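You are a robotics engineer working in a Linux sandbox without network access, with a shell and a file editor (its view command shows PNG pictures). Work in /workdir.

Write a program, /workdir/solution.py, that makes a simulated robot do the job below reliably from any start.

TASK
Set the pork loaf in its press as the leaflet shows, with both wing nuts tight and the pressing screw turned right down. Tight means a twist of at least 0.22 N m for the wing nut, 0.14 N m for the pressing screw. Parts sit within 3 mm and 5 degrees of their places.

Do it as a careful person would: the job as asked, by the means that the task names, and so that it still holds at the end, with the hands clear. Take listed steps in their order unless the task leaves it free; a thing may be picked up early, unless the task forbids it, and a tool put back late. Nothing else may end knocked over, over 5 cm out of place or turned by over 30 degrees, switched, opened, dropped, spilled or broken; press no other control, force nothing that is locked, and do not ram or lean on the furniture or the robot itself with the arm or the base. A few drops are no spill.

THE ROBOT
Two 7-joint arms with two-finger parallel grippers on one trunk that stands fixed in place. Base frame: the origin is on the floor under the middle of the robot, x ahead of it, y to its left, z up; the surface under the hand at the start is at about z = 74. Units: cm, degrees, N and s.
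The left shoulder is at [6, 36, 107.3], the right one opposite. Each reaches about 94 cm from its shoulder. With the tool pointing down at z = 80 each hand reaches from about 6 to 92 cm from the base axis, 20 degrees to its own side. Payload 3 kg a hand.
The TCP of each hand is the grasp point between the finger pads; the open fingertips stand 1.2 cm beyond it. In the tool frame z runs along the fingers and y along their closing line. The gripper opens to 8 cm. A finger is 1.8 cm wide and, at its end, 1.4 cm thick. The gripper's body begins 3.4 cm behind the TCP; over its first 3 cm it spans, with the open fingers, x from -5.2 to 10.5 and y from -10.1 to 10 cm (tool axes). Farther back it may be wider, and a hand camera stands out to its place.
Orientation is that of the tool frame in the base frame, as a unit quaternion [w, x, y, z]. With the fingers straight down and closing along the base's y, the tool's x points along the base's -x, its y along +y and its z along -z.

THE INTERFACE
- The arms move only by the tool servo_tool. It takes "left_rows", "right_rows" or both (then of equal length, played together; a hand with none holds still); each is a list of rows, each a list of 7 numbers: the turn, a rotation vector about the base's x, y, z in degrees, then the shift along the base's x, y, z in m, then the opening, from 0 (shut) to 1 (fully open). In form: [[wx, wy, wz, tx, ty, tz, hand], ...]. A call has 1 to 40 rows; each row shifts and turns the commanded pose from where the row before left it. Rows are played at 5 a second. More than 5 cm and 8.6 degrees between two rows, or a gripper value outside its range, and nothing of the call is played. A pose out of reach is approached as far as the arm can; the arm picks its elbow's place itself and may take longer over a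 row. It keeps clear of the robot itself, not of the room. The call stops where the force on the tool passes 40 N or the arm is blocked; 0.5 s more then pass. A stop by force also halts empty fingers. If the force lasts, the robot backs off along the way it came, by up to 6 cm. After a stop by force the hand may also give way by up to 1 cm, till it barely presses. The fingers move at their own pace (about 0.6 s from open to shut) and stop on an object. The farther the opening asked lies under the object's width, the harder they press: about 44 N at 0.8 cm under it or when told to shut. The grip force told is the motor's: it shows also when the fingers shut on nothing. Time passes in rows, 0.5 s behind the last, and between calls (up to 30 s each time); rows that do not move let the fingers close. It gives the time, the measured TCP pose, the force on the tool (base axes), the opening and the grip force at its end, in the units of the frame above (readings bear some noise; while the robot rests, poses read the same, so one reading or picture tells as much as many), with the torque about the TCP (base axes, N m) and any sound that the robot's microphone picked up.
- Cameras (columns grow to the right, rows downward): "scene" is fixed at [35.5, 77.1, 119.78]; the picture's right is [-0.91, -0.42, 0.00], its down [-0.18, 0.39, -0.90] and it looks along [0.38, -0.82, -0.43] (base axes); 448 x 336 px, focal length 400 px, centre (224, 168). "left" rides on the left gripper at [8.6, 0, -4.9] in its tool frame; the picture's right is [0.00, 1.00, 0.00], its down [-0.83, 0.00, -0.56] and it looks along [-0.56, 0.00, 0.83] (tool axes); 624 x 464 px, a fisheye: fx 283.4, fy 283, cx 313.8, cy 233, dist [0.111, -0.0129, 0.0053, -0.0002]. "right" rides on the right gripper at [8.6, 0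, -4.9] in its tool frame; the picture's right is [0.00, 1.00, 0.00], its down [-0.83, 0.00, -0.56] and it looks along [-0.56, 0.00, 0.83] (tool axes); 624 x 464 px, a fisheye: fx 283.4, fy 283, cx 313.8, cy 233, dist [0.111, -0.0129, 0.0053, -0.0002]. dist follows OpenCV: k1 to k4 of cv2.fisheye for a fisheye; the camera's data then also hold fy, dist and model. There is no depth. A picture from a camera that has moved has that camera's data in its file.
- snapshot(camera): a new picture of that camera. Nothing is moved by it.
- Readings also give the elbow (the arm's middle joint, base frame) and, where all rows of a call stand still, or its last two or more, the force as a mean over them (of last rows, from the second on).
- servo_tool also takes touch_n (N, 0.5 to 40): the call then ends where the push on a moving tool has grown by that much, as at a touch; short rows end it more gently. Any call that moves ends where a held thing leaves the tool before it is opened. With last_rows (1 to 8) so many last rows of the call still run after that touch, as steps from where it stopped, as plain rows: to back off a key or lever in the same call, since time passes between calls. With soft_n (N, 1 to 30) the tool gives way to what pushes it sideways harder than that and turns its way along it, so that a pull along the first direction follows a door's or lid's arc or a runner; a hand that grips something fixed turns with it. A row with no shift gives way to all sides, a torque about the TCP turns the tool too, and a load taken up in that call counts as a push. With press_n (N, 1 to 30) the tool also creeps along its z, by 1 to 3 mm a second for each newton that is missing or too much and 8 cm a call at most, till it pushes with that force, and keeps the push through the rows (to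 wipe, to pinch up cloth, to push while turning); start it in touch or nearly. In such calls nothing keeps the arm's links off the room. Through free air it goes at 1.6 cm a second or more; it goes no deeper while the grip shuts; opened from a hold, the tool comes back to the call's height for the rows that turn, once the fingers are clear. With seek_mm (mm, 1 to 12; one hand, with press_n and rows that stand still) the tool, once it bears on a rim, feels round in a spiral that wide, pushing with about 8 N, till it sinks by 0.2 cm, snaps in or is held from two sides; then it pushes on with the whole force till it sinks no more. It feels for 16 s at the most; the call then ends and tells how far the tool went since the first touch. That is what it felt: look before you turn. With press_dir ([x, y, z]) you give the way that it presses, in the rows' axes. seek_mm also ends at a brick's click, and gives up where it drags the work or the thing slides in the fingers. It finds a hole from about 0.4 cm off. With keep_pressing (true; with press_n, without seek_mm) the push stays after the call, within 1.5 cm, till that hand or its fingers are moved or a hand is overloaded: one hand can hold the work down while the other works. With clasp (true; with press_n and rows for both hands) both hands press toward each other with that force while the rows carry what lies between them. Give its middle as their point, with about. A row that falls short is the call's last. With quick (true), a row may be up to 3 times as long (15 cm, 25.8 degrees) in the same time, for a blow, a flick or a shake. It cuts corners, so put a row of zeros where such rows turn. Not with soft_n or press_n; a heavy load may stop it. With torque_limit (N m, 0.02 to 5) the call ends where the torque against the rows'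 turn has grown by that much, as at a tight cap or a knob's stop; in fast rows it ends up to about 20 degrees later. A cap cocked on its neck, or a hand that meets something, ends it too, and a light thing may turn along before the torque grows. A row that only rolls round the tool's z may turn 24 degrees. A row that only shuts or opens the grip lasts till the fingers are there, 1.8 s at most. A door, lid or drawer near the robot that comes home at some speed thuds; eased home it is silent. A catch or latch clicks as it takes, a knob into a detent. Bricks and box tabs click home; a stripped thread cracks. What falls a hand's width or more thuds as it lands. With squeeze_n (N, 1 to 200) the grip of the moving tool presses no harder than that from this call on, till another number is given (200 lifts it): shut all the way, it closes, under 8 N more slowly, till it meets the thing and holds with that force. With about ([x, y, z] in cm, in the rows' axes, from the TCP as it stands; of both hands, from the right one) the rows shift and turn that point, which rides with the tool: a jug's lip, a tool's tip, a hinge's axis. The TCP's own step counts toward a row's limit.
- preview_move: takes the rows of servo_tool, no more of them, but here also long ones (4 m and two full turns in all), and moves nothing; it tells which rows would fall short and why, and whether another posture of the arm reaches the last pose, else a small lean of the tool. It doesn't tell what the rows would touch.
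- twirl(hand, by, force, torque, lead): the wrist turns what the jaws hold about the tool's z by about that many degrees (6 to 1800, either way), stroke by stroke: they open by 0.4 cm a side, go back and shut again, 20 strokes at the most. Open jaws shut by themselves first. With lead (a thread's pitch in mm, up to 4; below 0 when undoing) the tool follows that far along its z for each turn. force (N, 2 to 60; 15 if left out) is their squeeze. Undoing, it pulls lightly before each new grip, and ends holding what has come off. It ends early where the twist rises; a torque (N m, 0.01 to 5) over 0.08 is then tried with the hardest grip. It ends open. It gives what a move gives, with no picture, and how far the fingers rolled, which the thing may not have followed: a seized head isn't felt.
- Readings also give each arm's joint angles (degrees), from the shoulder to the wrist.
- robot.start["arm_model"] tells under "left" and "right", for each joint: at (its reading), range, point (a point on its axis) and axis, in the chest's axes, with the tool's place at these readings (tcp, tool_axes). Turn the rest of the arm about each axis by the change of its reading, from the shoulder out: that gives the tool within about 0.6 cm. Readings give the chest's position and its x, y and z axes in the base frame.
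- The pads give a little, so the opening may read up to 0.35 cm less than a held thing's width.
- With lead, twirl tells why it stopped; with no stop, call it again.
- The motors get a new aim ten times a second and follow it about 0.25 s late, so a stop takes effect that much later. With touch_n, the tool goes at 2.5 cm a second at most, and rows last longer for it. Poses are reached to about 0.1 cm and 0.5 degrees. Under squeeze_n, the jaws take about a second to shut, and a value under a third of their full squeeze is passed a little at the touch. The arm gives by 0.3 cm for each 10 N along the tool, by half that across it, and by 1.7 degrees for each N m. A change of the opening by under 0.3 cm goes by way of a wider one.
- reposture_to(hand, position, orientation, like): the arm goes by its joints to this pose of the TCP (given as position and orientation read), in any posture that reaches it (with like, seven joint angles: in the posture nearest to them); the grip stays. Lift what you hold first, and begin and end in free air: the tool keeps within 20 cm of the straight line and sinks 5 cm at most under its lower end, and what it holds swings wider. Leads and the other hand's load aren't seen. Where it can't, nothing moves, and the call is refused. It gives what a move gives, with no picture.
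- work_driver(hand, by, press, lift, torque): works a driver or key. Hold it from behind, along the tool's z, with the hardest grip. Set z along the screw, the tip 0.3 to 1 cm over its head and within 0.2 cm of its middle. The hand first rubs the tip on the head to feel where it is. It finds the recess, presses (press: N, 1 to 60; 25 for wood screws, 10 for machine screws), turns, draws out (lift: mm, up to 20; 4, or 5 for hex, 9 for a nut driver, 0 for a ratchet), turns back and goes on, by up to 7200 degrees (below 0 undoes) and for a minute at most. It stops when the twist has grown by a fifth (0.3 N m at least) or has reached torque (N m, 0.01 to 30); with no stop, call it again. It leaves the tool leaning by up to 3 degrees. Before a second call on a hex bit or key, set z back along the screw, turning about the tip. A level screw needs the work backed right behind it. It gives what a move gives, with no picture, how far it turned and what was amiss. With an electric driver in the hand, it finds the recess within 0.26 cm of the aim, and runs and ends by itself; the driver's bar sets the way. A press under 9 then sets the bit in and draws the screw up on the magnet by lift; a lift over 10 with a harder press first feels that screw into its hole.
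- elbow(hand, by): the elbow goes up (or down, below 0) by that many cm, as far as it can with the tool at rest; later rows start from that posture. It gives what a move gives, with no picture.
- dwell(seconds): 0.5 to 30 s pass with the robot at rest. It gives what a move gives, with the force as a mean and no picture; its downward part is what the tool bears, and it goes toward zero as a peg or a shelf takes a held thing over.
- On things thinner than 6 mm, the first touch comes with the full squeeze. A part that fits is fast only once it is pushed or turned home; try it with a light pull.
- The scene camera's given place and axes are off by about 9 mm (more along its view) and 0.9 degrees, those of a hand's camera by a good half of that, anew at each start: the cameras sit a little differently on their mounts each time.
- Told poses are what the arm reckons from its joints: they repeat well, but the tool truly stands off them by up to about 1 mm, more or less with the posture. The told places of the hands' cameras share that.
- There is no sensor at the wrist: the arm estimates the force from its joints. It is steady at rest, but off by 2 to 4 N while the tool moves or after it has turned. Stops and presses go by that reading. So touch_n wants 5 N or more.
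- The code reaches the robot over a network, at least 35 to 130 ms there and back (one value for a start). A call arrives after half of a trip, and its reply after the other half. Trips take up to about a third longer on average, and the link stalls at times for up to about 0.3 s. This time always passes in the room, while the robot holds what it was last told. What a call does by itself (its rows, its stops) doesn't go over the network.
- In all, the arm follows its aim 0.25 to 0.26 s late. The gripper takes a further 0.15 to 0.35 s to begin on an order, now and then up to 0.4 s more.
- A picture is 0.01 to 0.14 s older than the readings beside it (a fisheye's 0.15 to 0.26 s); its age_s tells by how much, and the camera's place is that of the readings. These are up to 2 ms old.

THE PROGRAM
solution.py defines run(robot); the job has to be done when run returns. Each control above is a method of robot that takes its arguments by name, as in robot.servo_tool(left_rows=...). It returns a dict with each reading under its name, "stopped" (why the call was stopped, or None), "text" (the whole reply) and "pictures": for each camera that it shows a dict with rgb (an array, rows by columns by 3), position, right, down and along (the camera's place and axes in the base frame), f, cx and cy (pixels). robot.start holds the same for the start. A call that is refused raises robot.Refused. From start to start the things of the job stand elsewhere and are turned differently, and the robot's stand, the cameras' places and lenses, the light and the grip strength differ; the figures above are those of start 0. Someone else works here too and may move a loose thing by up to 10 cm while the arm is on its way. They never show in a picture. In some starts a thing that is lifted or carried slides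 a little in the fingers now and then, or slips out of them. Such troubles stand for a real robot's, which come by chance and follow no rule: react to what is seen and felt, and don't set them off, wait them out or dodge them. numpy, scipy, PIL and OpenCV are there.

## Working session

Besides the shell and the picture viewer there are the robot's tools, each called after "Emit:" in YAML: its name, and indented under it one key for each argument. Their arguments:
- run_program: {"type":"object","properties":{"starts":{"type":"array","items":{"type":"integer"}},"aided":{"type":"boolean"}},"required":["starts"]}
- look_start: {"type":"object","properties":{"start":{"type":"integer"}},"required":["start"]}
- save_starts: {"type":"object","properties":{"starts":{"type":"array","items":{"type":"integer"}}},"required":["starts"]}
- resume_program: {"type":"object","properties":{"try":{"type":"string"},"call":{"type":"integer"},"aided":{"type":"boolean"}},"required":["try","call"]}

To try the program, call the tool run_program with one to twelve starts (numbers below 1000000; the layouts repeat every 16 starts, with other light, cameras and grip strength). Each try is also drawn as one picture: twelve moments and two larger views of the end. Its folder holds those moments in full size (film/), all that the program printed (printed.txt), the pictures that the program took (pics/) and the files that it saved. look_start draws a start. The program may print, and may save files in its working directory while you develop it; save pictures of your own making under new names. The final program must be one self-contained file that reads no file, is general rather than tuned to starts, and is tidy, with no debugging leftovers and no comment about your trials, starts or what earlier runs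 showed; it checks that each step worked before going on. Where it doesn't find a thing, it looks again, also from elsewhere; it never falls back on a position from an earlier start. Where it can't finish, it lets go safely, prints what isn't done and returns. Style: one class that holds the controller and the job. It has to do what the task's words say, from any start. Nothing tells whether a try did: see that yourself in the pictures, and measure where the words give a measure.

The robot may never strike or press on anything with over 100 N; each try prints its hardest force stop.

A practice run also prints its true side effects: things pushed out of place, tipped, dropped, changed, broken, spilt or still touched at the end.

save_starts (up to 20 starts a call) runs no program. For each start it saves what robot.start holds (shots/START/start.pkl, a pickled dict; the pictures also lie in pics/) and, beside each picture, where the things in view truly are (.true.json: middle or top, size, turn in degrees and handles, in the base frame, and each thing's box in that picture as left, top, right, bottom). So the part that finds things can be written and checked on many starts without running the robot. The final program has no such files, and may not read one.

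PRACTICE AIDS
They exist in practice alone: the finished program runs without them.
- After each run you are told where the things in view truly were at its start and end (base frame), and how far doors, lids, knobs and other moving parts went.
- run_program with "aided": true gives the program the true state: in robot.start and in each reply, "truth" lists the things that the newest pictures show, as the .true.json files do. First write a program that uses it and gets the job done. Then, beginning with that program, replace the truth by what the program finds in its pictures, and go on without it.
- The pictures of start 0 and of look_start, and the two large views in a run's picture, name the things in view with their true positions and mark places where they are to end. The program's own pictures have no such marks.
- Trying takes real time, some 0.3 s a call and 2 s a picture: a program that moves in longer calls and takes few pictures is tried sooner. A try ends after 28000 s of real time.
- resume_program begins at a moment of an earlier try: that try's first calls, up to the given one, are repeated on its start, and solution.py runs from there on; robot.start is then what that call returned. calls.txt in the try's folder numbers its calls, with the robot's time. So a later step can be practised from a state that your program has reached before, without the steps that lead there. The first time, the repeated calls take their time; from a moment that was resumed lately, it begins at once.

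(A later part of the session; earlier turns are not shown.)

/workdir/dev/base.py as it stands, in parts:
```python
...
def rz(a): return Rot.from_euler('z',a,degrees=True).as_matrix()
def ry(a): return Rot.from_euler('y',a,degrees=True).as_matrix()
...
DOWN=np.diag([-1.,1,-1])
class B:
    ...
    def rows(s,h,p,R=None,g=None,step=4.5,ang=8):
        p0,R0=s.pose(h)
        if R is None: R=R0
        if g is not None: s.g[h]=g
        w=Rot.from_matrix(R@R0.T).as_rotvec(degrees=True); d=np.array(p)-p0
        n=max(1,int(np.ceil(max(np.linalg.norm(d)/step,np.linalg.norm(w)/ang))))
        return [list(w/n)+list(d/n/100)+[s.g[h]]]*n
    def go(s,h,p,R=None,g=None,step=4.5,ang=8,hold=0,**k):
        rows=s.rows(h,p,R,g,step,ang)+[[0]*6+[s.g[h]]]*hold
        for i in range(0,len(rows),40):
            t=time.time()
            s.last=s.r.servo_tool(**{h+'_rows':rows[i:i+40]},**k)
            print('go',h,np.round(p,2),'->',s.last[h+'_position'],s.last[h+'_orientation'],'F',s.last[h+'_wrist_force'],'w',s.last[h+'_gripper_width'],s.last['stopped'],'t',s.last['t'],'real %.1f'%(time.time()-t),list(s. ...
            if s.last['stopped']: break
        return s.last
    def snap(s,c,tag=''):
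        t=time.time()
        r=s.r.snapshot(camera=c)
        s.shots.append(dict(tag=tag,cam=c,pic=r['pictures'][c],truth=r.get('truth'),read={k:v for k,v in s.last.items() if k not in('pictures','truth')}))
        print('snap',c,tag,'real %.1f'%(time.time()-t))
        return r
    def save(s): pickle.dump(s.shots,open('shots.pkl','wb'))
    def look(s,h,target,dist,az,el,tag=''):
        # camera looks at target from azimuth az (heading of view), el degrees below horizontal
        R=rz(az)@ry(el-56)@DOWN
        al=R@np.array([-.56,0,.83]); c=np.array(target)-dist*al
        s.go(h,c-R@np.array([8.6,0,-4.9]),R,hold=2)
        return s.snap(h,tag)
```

Emit:
run_program:
  starts: [0]
  aided: true

```text
start 0: the program ran to its end; ended at 48 s after 38 calls; force stops 0; side effects: none; picture: runs/002_start0/film.png
truly, at the start (base frame, cm): press foot middle [63.9, -1.7, 82.0], turned 24.0 degrees; steel mould middle [75.9, 24.0, 79.3], turned 18.0 degrees; wrapped pork loaf middle [80.3, 35.6, 78.7], turned -158.0 degrees; press plunger middle [56.0, 35.2, 75.9], turned 47.0 degrees; cross bar middle [72.0, -24.6, 75.4], turned 90.0 degrees; spacer tube middle [64.4, 18.0, 80.8], turned -90.0 degrees; spacer tube middle [76.4, 18.0, 80.8], turned -90.0 degrees; wing nut middle [55.7, -27.3, 75.1], turned 36.0 degrees; wing nut middle [71.8, -37.3, 75.9], turned -168.0 degrees; pressing screw middle [63.4, -13.4, 75.4], turned 152.0 degrees; bamboo board middle [71.0, -31.0, 75.7], turned -90.0 degrees; bamboo board middle [70.4, 28.5, 75.9], turned -90.0 degrees
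truly, at the end (base frame, cm): press foot middle [63.9, -1.7, 82.0], turned 24.0 degrees; steel mould middle [75.9, 24.0, 79.3], turned 18.0 degrees; wrapped pork loaf middle [80.3, 35.6, 78.7], turned -158.0 degrees; press plunger middle [56.0, 35.2, 75.9], turned 47.0 degrees; cross bar middle [72.0, -24.6, 75.4], turned 90.0 degrees; spacer tube middle [64.4, 18.0, 80.8], turned -90.0 degrees; spacer tube middle [76.4, 18.0, 80.8], turned -90.0 degrees; wing nut middle [55.7, -27.3, 75.1], turned 36.0 degrees; wing nut middle [71.8, -37.3, 75.9], turned -168.0 degrees; pressing screw middle [63.4, -13.4, 75.4], turned 152.0 degrees; bamboo board middle [70.4, 28.5, 75.9], turned -90.0 degrees; bamboo board middle [71.0, -31.0, 75.7], turned -90.0 degrees; racket charging dock middle [113.0, 54.0, 104.0], turned 0.0 degrees; leaflet middle [102.2, 0.3, 87.3], turned -85.0 degrees
ht [90.22 10.   93.99] -> [84.56, 0.08, 100.81] [0.189, 0.0, 0.982, 0.0] F [1.2, -0.1, -0.8] w 8.01 None t 11.4 real 1.0 []
snap right leaf4 real 1.5
go right [ 70  -2 100] -> [69.98, -1.98, 100.05] [-0.001, 0.0, 1.0, 0.003] F [0.7, -0.6, -0.2] w 8.01 None t 13.3 real 1.4 []
go right [65.24 -1.7  95.66] -> [65.3, -1.69, 95.67] [-0.208, 0.0, 0.978, -0.003] F [0.8, -0.6, -0.1] w 8.01 None t 14.9 real 1.9 []
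snap right foot real 1.7
go right [56.28 -1.7  93.82] -> [56.25, -1.67, 93.76] [0.095, -0.001, 0.995, 0.001] F [0.7, 0.0, 0.3] w 8.01 None t 17.1 real 1.8 []
snap right foot2 real 2.3
go right [ 60 -25 100] -> [59.97, -25.1, 100.1] [0.003, -0.001, 1.0, 0.0] F [1.2, 0.7, 0.3] w 8.01 None t 19.2 real 1.9 []
go right [ 63.4  -12.17  81.65] -> [63.45, -12.09, 81.56] [-0.028, -0.704, 0.709, -0.026] F [1.4, 0.0, -1.3] w 8.01 None t 22.6 real 2.9 []
snap right screw real 2.0
go right [ 60 -25  95] -> [59.91, -24.97, 94.97] [0.004, -0.383, 0.924, 0.0] F [1.5, 0.5, -0.7] w 8.01 None t 24.6 real 1.3 []
go right [ 57.02 -27.3   80.89] -> [57.05, -27.39, 80.86] [-0.003, -0.004, 1.0, 0.0] F [1.0, 0.4, 0.7] w 8.01 None t 26.9 real 1.8 []
snap right nut real 1.8
go right [ 55.8  -27.44  81.03] -> [55.85, -27.38, 81.05] [0.087, 0.453, 0.886, -0.043] F [1.2, -0.8, 0.0] w 8.01 None t 29.5 real 1.9 []
snap right nut2 real 2.4
go right [ 73.68 -24.6   84.22] -> [73.63, -24.58, 84.22] [-0.122, -0.001, 0.993, -0.002] F [0.3, -0.7, 1.0] w 8.01 None t 32.4 real 2.0 []
snap right bar real 1.6
go right [ 58.  -32.5 108. ] -> [58.09, -32.52, 108.05] [-0.001, 0.003, 1.0, 0.0] F [-0.1, -0.2, -0.7] w 8.01 None t 35.3 real 3.0 []
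go left [56.05 35.2  82.76] -> [56.08, 35.2, 82.77] [0.052, 0.0, 0.999, 0.0] F [-0.3, 0.4, -0.4] w 8.01 None t 37.8 real 2.4 []
snap left plunger real 1.8
go left [ 56  35 100] -> [55.98, 35.04, 99.97] [0.002, -0.001, 1.0, -0.001] F [0.3, 0.2, -0.8] w 8.01 None t 39.4 real 1.6 []
go left [78.46 24.   92.76] -> [76.84, 24.75, 93.23] [-0.195, 0.003, 0.981, 0.001] F [-0.6, 1.3, 0.1] w 8.01 None t 41.8 real 1.9 []
snap left mould real 2.0
go left [67.83 18.   91.83] -> [67.81, 18.05, 91.81] [-0.206, 0.0, 0.979, -0.001] F [-0.8, 0.5, -1.3] w 8.01 None t 44.0 real 1.7 []
snap left spacer real 1.7
go left [ 56  35 100] -> [55.96, 34.98, 100.0] [0.0, 0.0, 1.0, 0.0] F [1.3, -0.2, -0.5] w 8.01 None t 45.9 real 1.7 []
go left [79.07 35.6  87.3 ] -> [79.12, 35.54, 87.35] [0.05, -0.003, 0.999, 0.0] F [-0.1, 0.0, -1.7] w 8.01 None t 48.2 real 1.8 []
snap left loaf real 2.2
```

```bash
cd /workdir && ls runs runs/002_start0 runs/002_start0/pics | head -70; head -c 5000 runs/002_start0/printed.txt | tail -c 3000; cat runs/002_start0/calls.txt | head -8
```

```text
runs:
002_start0

runs/002_start0:
calls.txt
film
film.png
pics
printed.txt
shots.pkl
solution.py

runs/002_start0/pics:
000_left.json
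000_left.png
000_right.json
000_right.png
000_scene.json
000_scene.png
005_right.json
005_right.png
007_right.json
007_right.png
009_right.json
009_right.png
011_right.json
011_right.png
014_right.json
014_right.png
017_right.json
017_right.png
020_right.json
020_right.png
024_right.json
024_right.png
027_right.json
027_right.png
030_right.json
030_right.png
032_right.json
032_right.png
036_left.json
036_left.png
040_left.json
040_left.png
042_left.json
042_left.png
046_left.json
046_left.png
7.8, 14.9]
left_elbow: [6.1, 35.01, 139.9]
right_position: [58.05, -32.53, 108.06]
right_orientation: [0.0, 0.0, 1.0, 0.0]
right_wrist_force: [-0.1, 0.0, -0.5]
right_wrist_torque: [-0.05, -0.05, -0.05]
right_gripper_width: 8.01
right_grasp_force: 0.0
right_joint angles: [4.7, -4.9, -0.8, 122.9, -0.1, 62.0, 3.9]
right_elbow: [11.5, -35.69, 139.49]
right joints allow a turn about the tool's z of: [110.0, -210.0]
chest position: [0.03, -0.02, 107.3]
chest axes: [[1.0, 0.0, -0.0002], [0.0, 1.0, 0.0], [0.0002, 0.0, 1.0]]
dict_keys(['stopped', 'text', 't', 'left_position', 'left_orientation', 'left_wrist_force', 'left_wrist_torque', 'left_gripper_width', 'left_grasp_force', 'left_joint angles', 'left_elbow', 'right_position', 'right_orientation', 'right_wrist_force', 'right_wrist_torque', 'right_gripper_width', 'right_grasp_force', 'right_joint angles', 'right_elbow', "right joints allow a turn about the tool's z of", 'chest position', 'chest axes', 'truth', 'pictures'])
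go left [ 45  35 108] -> [44.93, 34.97, 107.98] [0.001, 0.0, 1.0, -0.002] F [-0.2, -0.2, -1.3] w 8.01 None t 2.5 real 1.8 []
go right [ 82.18   0.   101.73] -> [82.11, 0.05, 101.74] [0.183, 0.001, 0.983, 0.001] F [1.7, -2.0, 0.1] w 8.01 None t 5.5 real 2.3 []
snap right leaf real 2.6
taken
dict_keys(['stopped', 'text', 'taken', 'truth', 'pictures'])
go right [93.4  10.   99.88] -> [83.8, 1.46, 101.43] [0.191, 0.001, 0.982, 0.001] F [1.2, -0.3, -1.3] w 8.01 None t 7.6 real 2.2 []
snap right leaf1 real 1.9
go right [93.4  -9.   99.88] -> [84.51, 0.47, 101.28] [0.193, 0.0, 0.981, 0.002] F [2.2, 0.4, -0.1] w 8.01 None t 9.3 real 2.1 []
snap right leaf2 real 1.8
go right [90.22 -9.   93.99] -> [84.55, 0.09, 100.87] [0.189, 0.0, 0.982, 0.0] F [1.7, 0.1, -0.8] w 8.01 None t 10.4 real 0.9 []
snap right leaf3 real 1.9
go right [90.22 10.   93.99] -> [84.56, 0.08, 100.81] [0.189, 0.0, 0.982, 0.0] F [1.2, -0.1, -0.8] w 8.01 None t 11.4 real 1.0 []
snap right leaf4 real 1.5
go right [ 70  -2 100] -> [69.98, -1.98, 100.05] [-0.001, 0.0, 1.0, 0.003] F [0.7, -0.6, -0.2] w 8.01 None t 13.3 real 1.4 []
go right [65.24 -1.7  95.66] -> [65.3, -1.69, 95.67] [-0.208, 0.0, 0.978, -0.003] F [0.8, -0.6, -0.1] w 8.01 None t 14.9 real 1.9 []
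snap right foot real 1.7
go right [56.28 -1.7  93.82] -> [56.25, -1.67, 93.76] [0.095, -0.001, 0.995, 0.001] F [0.7, 0.0, 0.3] w 8.01 None t 17.1 real 1.8 []
snap right foot2 real 2.3
go right [ 60 -25 100] -> [59.97, -25.1, 100.1] [0.003, -0.001, 1.0, 0.0] F [1.2, 0.7, 0.3] w 8.01 None t 19.2 real 1.9 []
go right [ 63.4  -12.17  81.65] -> [63.45, -12.09, 81.56] [-0.028, -0.704, 0.709, -0.026] F [1.4, 0.0, -1.3] w 8.01 None t 22.6 real 2.9 []
snap right screw real 2.0
go right [ 60 -25  95] -> [59.91, -24.97, 94.97] [0.004, -0.383, 0.924, 0.0] F [1.5, 0.5, -0.7] w 8.01 None t 24.6 real 1.3 []
go right [ 57.02 -27.3   80.89] -> [57.05, -27.39, 80.86] [-0.003, -0.004, 1.0, 0.0] F [1.0, 0.4, 0.7] w 8.01 None t 26.9 real 1.8 []
snap right nut real 1.8
go right [ 55.8  -27.44  81 1.0 s servo_tool
2 2.5 s servo_tool
3 5.5 s servo_tool
4 5.7 s snapshot
5 7.6 s servo_tool
6 7.7 s snapshot
7 9.3 s servo_tool
8 9.5 s snapshot
```

```bash
cd /workdir && cat > dev/sheet.py <<'EOF'
import pickle,cv2,numpy as np,sys
def sheet(ims,out,cols=2):
    h=max(i.shape[0] for i in ims); w=max(i.shape[1] for i in ims)
    ims=[cv2.copyMakeBorder(i,0,h-i.shape[0],0,w-i.shape[1],0) for i in ims]
    while len(ims)%cols: ims.append(np.zeros_like(ims[0]))
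    cv2.imwrite(out,np.vstack([np.hstack(ims[i:i+cols]) for i in range(0,len(ims),cols)])[...,::-1])
def up(im,k): return cv2.resize(im,None,fx=k,fy=k,interpolation=cv2.INTER_CUBIC)
EOF
python3 -c "
import sys; sys.path.insert(0,'dev')
from sheet import *
S={s['tag']:s for s in pickle.load(open('runs/002_start0/shots.pkl','rb'))}
sheet([up(S['leaf4']['pic']['rgb'][::-1,::-1],2.2)],'v/a.png',1)
sheet([up(S[k]['pic']['rgb'][60:400,140:490],1.3) for k in ['foot','foot2','screw','nut','nut2','bar','plunger','mould','spacer','loaf']],'v/b.png',4)
"
```

```text
(no output)
```

View /workdir/v/a.png

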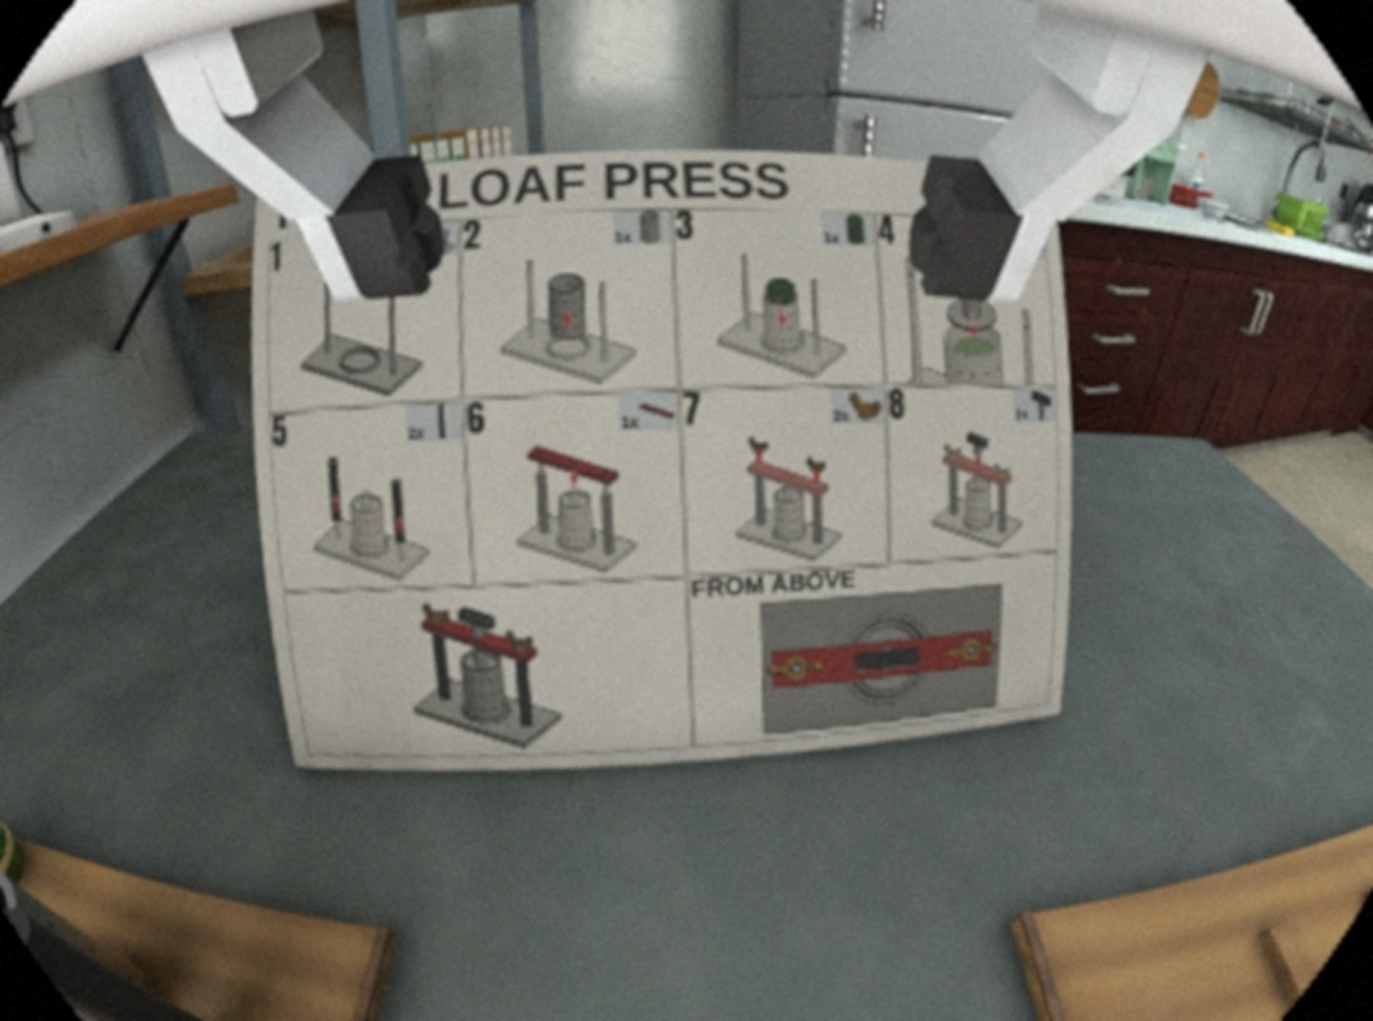

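View /workdir/v/b.png

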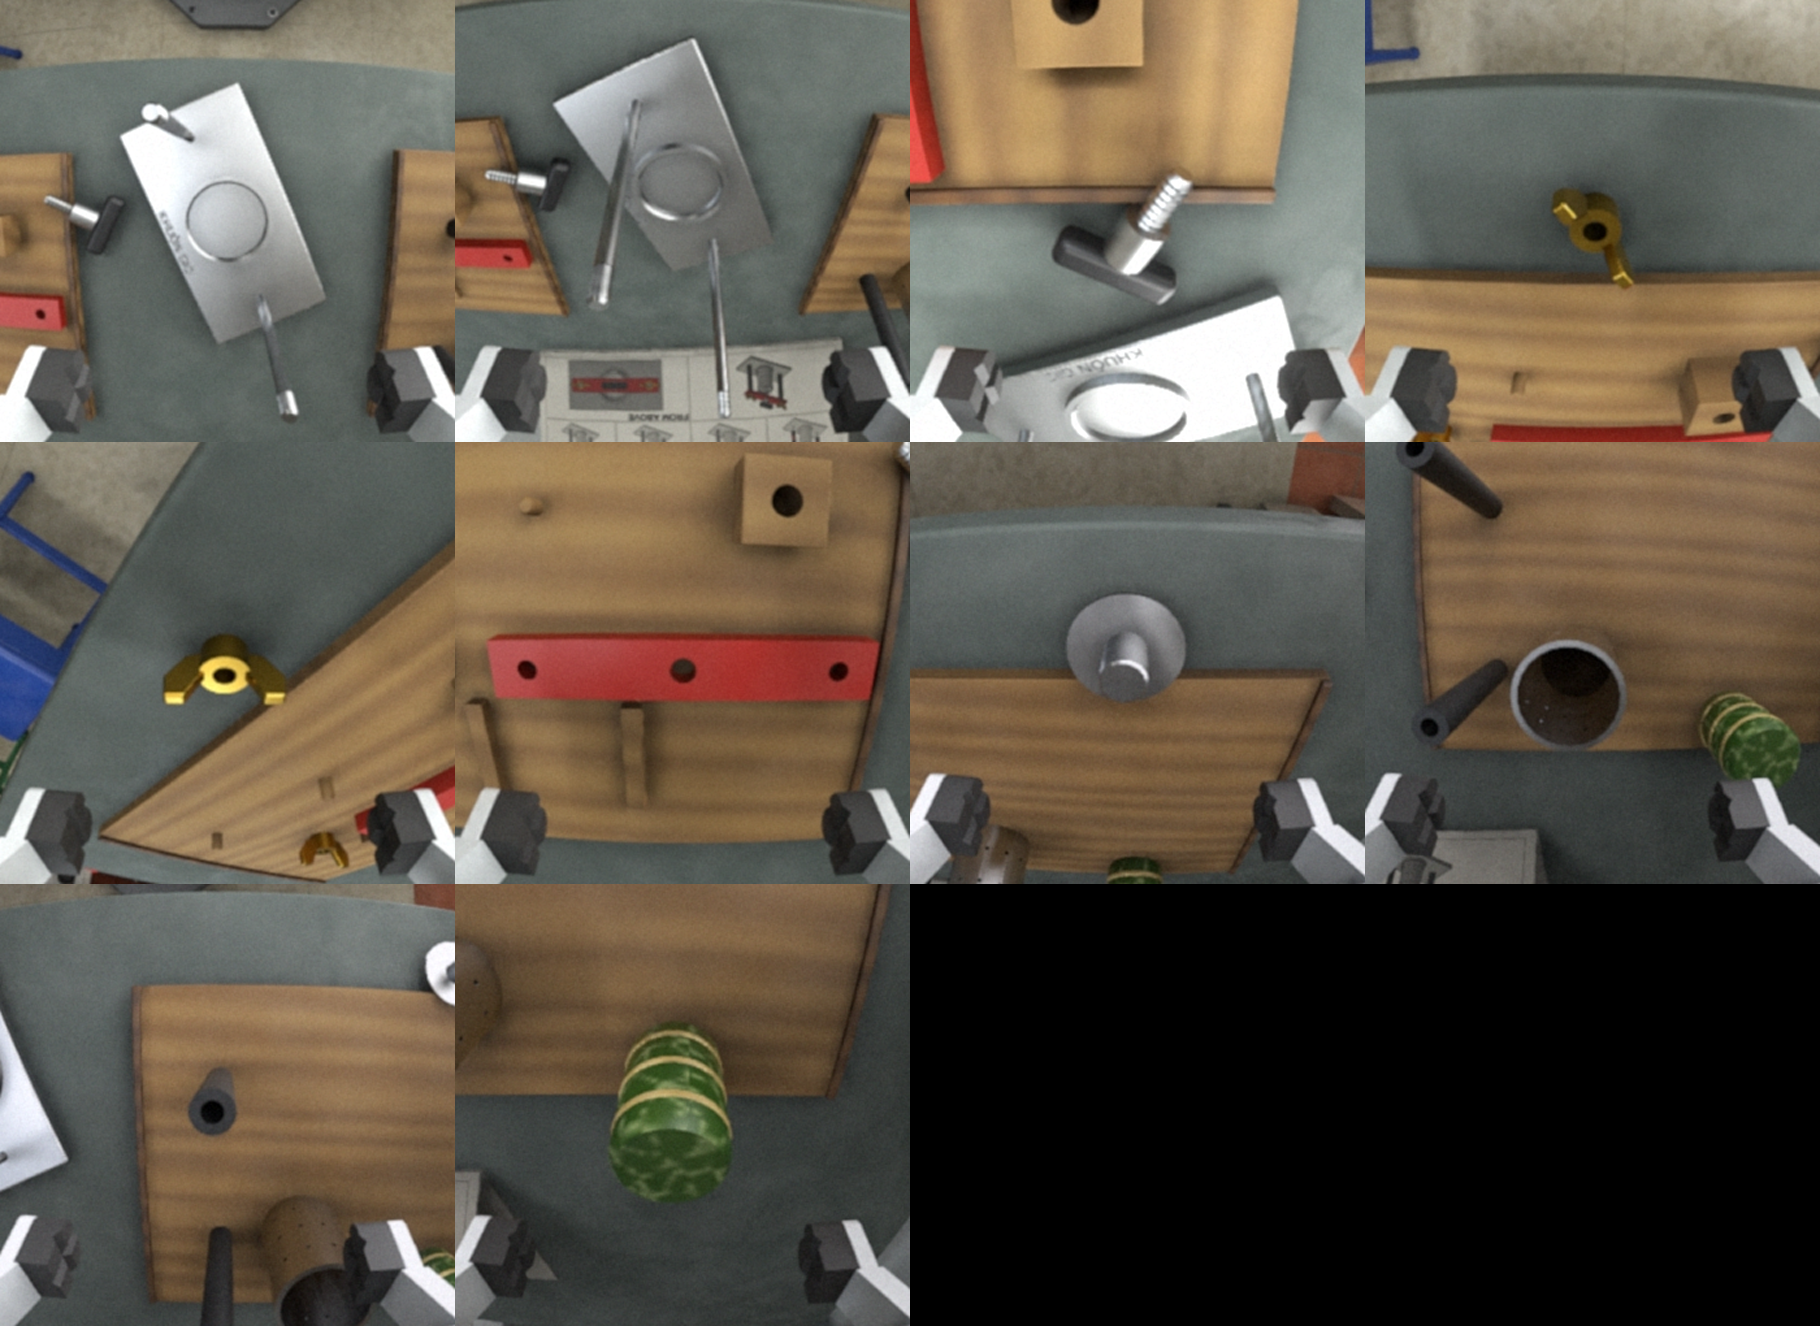

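```bash
cd /workdir && sed -i "s/            print('go',h.*/            if s.last['stopped'] or np.linalg.norm(np.array(p)-s.last[h+'_position'])>0.5 or k: print('go',h,np.round(p,2),'->',s.last[h+'_position'],'F',s.last[h+'_wrist_force'],'w',s.last[h+'_gripper_width'],s.last['stopped'],'t',s.last['t'])/; /print('snap'/d" dev/base.py && cat dev/base.py - > solution.py <<'EOF'
def run(robot):
    b=B(robot)
    b.go('right',[45,-35,108],DOWN)
    b.go('left',[50,12,108],DOWN)
    b.look('right',[50,12,112],34,90,10,'hand_y')
    b.go('right',[45,-35,108],DOWN)
    b.go('left',[50,12,108],rz(-90)@DOWN)
    b.look('right',[50,12,112],34,90,10,'hand_x')
    b.go('left',[50,12,108],rz(90)@DOWN)
    b.snap('right','hand_x2')
    b.go('left',[50,12,108],rz(45)@DOWN)
    b.snap('right','hand_45')
    b.go('left',[45,35,108],DOWN)
    b.go('right',[45,-20,100],DOWN)
    b.look('right',[54.7,-19.8,77],13,0,20,'screw_a')
    b.look('right',[54.7,-19.8,77],14,50,20,'screw_b')
    b.look('right',[54.7,-19.8,78],14,30,60,'screw_c')
    b.go('right',[48,-20,100],DOWN)
    b.look('right',[63.6,-1.2,76],20,0,25,'foot_a')
    b.go('right',[48,-8,100],DOWN)
    b.look('right',[64,-8.2,89],14,0,20,'rod_a')
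    b.look('right',[64,-8.2,89],14,30,45,'rod_b')
    b.go('right',[60,-8,102],DOWN)
    b.look('right',[63.6,-1.2,76],27,0,75,'foot_b')
    b.go('right',[60,-35,100],DOWN)
    b.look('right',[69.6,-34.1,76],13,-64,35,'nut_a')
    b.look('right',[69.6,-34.1,76],12,26,40,'nut_b')
    b.look('right',[69.6,-34.1,76],13,0,80,'nut_c')
    b.go('right',[45,-35,108],DOWN)
    b.look('left',[62.4,33.6,76],13,0,25,'pl_a')
    b.look('left',[62.4,33.6,76],13,-20,70,'pl_b')
    b.go('left',[62,38,100],DOWN)
    b.look('left',[82.8,40.5,79],16,0,28,'loaf_a')
    b.go('left',[62,38,100],DOWN)
    b.look('left',[79.9,26.3,80],17,-35,28,'mould_a')
    b.go('left',[62,38,100],DOWN)
    b.go('left',[45,35,108],DOWN)
    b.go('right',[50,-1,100],DOWN,g=0)
    b.go('right',[54,-1.2,80],DOWN)
    b.go('right',[54,-1.2,75.4],DOWN,touch_n=8)
    b.go('right',[60.5,-1.2,75.4],DOWN,step=0.3,touch_n=25)
    b.go('right',[52,-1.2,75.6],DOWN)
    b.go('right',[52,-1.2,74],DOWN,step=0.1,touch_n=6)
    b.go('right',[50,-1,100],DOWN)
    b.snap('right','end')
    b.save()
EOF
```

```text
(no output)
```

Emit:
run_program:
  starts: [3]
  aided: true

```text
start 3: the program ran to its end; ended at 94 s after 59 calls; force stops 0; side effects: none; picture: runs/003_start3/film.png
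truly, at the start (base frame, cm): press foot middle [63.6, -1.2, 82.0], turned -87.0 degrees; steel mould middle [79.9, 26.3, 79.3], turned -35.0 degrees; wrapped pork loaf middle [82.8, 40.5, 78.7], turned -155.0 degrees; press plunger middle [62.4, 33.6, 76.3], turned -147.0 degrees; cross bar middle [55.4, -33.8, 75.1], turned 126.0 degrees; spacer tube middle [66.2, 17.9, 80.8], turned -86.0 degrees; spacer tube middle [78.2, 18.7, 80.8], turned -86.0 degrees; wing nut middle [69.6, -34.1, 75.9], turned -154.0 degrees; wing nut middle [68.0, -47.7, 75.9], turned -102.0 degrees; pressing screw middle [54.7, -19.8, 77.0], turned 168.0 degrees; bamboo board middle [70.4, -33.9, 75.7], turned -80.0 degrees; bamboo board middle [71.5, 28.8, 75.9], turned -86.0 degrees
truly, at the end (base frame, cm): press foot middle [63.9, -1.2, 82.0], turned -88.0 degrees; steel mould middle [79.9, 26.3, 79.3], turned -35.0 degrees; wrapped pork loaf middle [82.8, 40.5, 78.7], turned -155.0 degrees; press plunger middle [62.4, 33.6, 76.3], turned -147.0 degrees; cross bar middle [55.4, -33.8, 75.1], turned 126.0 degrees; spacer tube middle [66.2, 17.9, 80.8], turned -86.0 degrees; spacer tube middle [78.2, 18.7, 80.8], turned -86.0 degrees; wing nut middle [69.6, -34.1, 75.9], turned -154.0 degrees; wing nut middle [68.0, -47.7, 75.9], turned -102.0 degrees; pressing screw middle [54.7, -19.8, 77.0], turned 168.0 degrees; bamboo board middle [71.5, 28.8, 75.9], turned -86.0 degrees
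go right [54.  -1.2 75.4] -> [54.04, -1.27, 75.38] F [0.2, -1.7, -0.5] w 0.0 None t 85.3
go right [60.5 -1.2 75.4] -> [57.84, -1.15, 75.37] F [0.3, 0.7, -0.3] w 0.0 stopped in row 16 (right hand): the force on the tool changed by as much as was asked; the commanded pose now lies on the row's line, as far along as the tool got t 89.0
go right [52.  -1.2 74. ] -> [51.91, -1.24, 75.26] F [-0.5, 0.2, 0.7] w 0.0 stopped in row 7 (right hand): the force on the tool changed by as much as was asked; the commanded pose now lies on the row's line, as far along as the tool got t 91.9
```

```bash
cd /workdir && python3 -c "
import sys; sys.path.insert(0,'dev')
from sheet import *
S={s['tag']:s for s in pickle.load(open('runs/003_start3/shots.pkl','rb'))}
sheet([up(S[k]['pic']['rgb'][::-1,::-1][100:400,162:462],2) for k in ['hand_y','hand_x','hand_x2','hand_45']],'v/a.png',2)
sheet([up(S[k]['pic']['rgb'][::-1,::-1][131:331,210:410],2.2) for k in ['screw_a','screw_b','screw_c','foot_a','rod_a','rod_b','nut_a','nut_b','nut_c','pl_a','loaf_a','mould_a']],'v/b.png',4)
"
```

```text
(no output)
```

View /workdir/v/a.png

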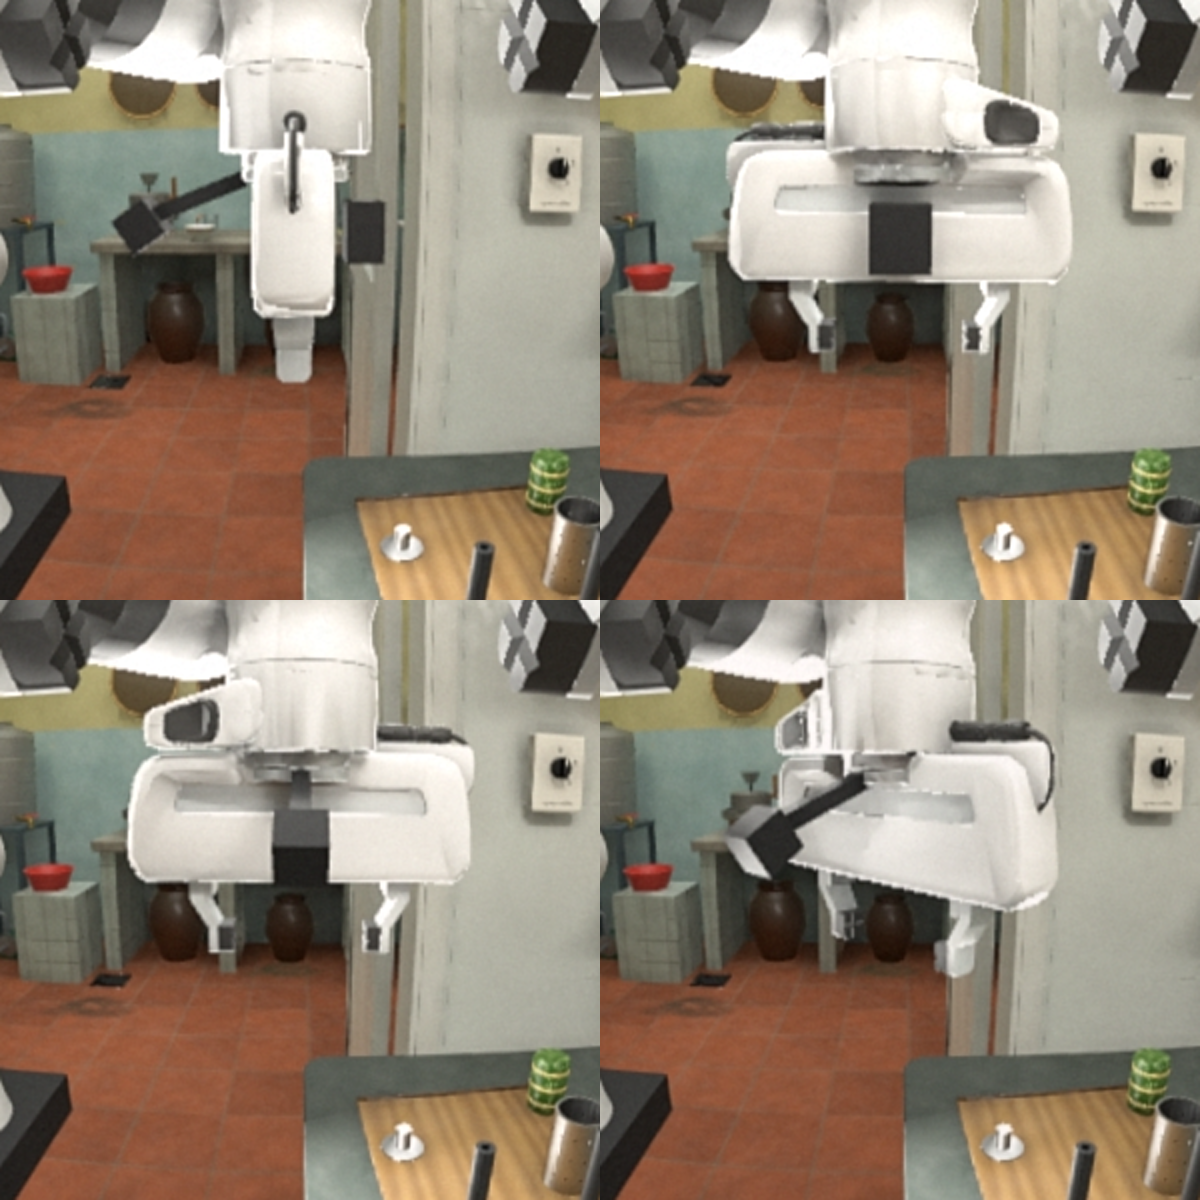

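View /workdir/v/b.png

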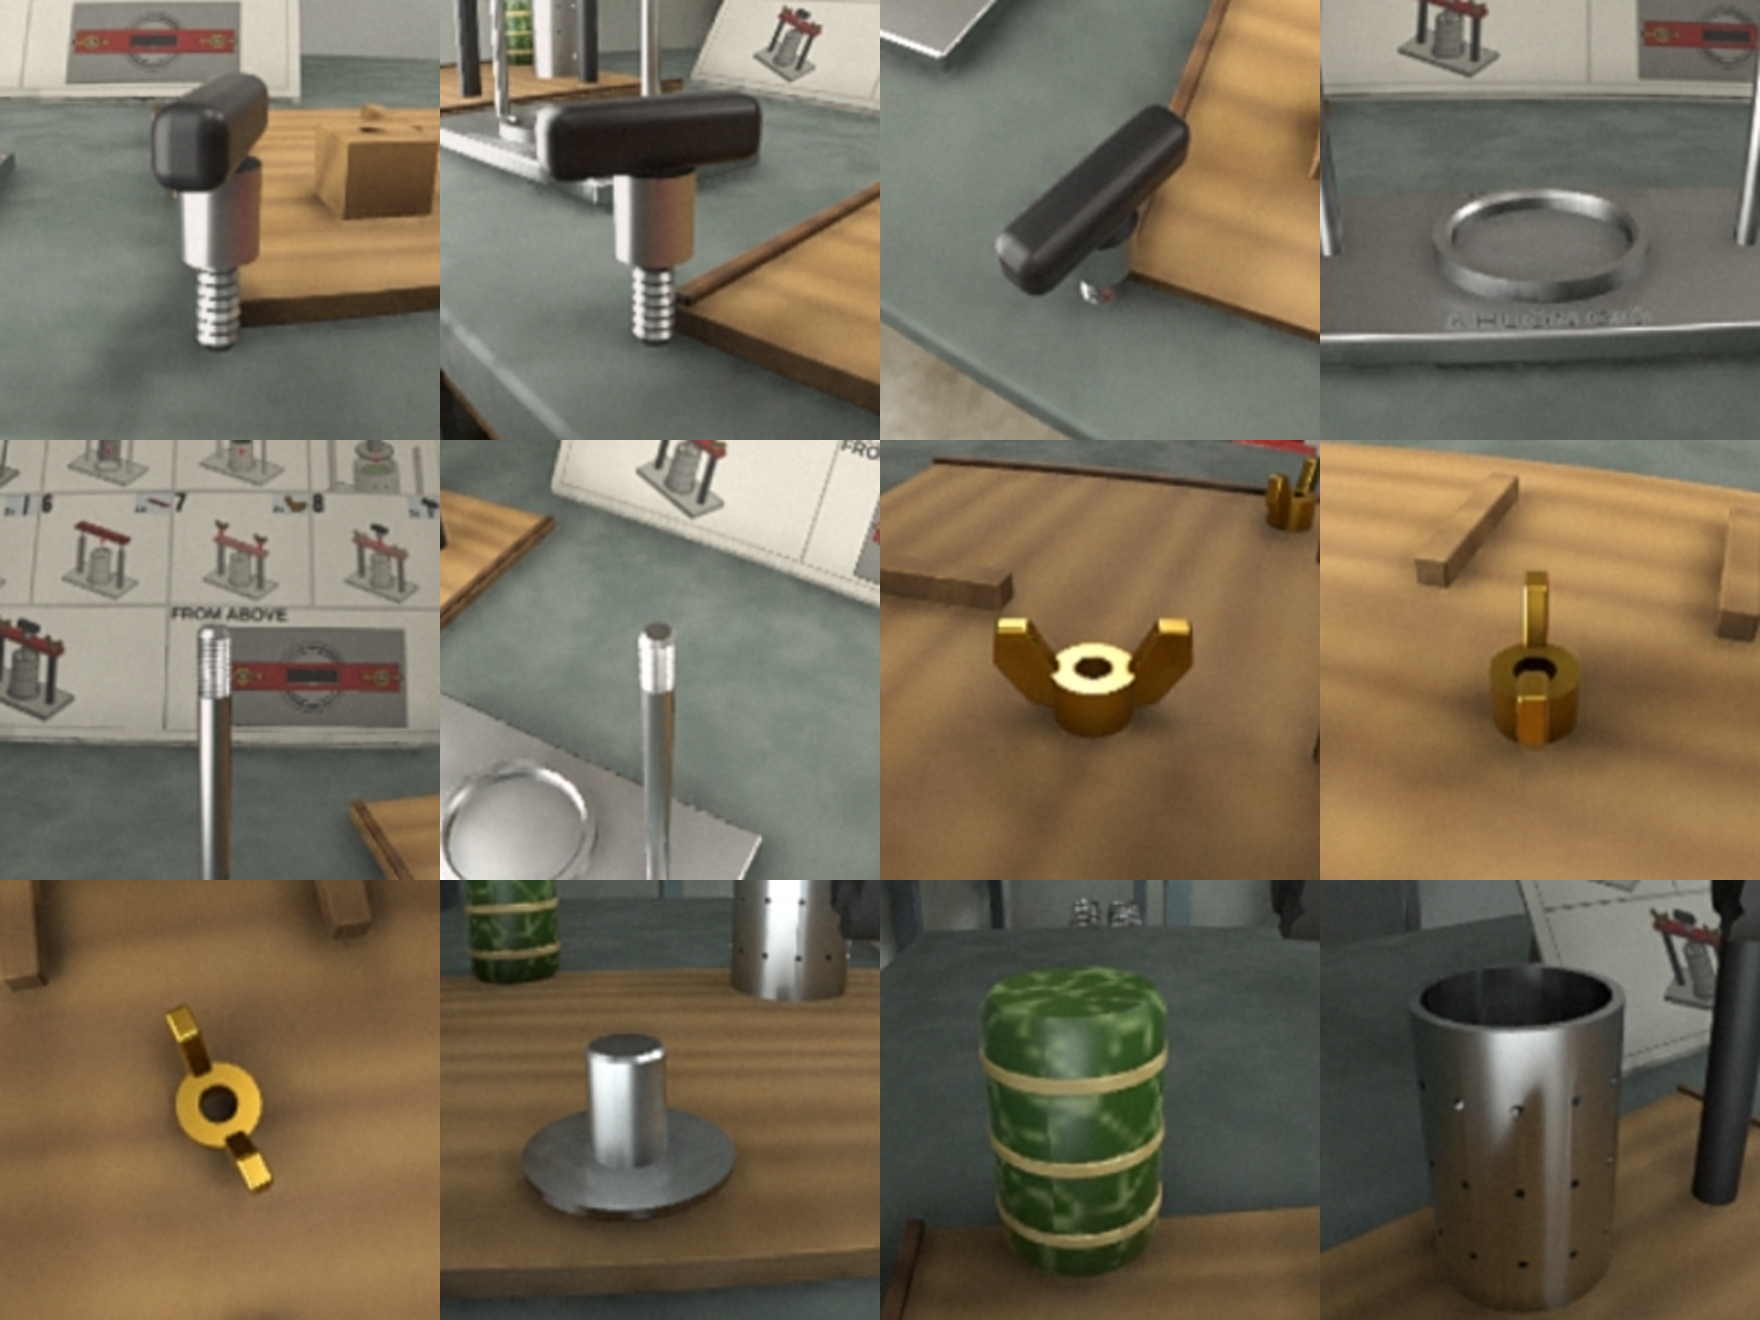

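```bash
cd /workdir
cat dev/base.py - > solution.py <<'EOF'
def both(b,pr,Rr,pl,Rl):
    n=max(len(b.rows('right',pr,Rr)),len(b.rows('left',pl,Rl)))
    out={}
    for h,p,R in(('right',pr,Rr),('left',pl,Rl)):
        r=np.array(b.rows(h,p,R)); t=r[:,:6].sum(0)/n
        out[h+'_rows']=[list(t)+[1]]*n+[[0]*6+[1]]
    b.last=b.r.servo_tool(**out)
    for h,p in(('right',pr),('left',pl)):
        if np.linalg.norm(np.array(p)-b.last[h+'_position'])>.4 or b.last['stopped']: print('short',h,p,b.last[h+'_position'],b.last['stopped'])
def run(robot):
    b=B(robot)
    V=[(56,40,104,0,10),(72,44,102,0,15),(72,36,103,90,-10),(68,26,104,140,10),(68,24,104,45,20),(70,24,104,-75,0)]
    for x,y,z,a,t in V:
        both(b,[x,-y,z],rz(a)@ry(t)@DOWN,[x,y,z],rz(-a)@ry(t)@DOWN)
        b.snap('right'); b.snap('left')
    both(b,[66,-5,105],ry(10)@DOWN,[55,40,105],DOWN); b.snap('right')
    both(b,[55,-40,105],DOWN,[66,5,105],ry(10)@DOWN); b.snap('left')
    b.save()
EOF
```

```text
(no output)
```

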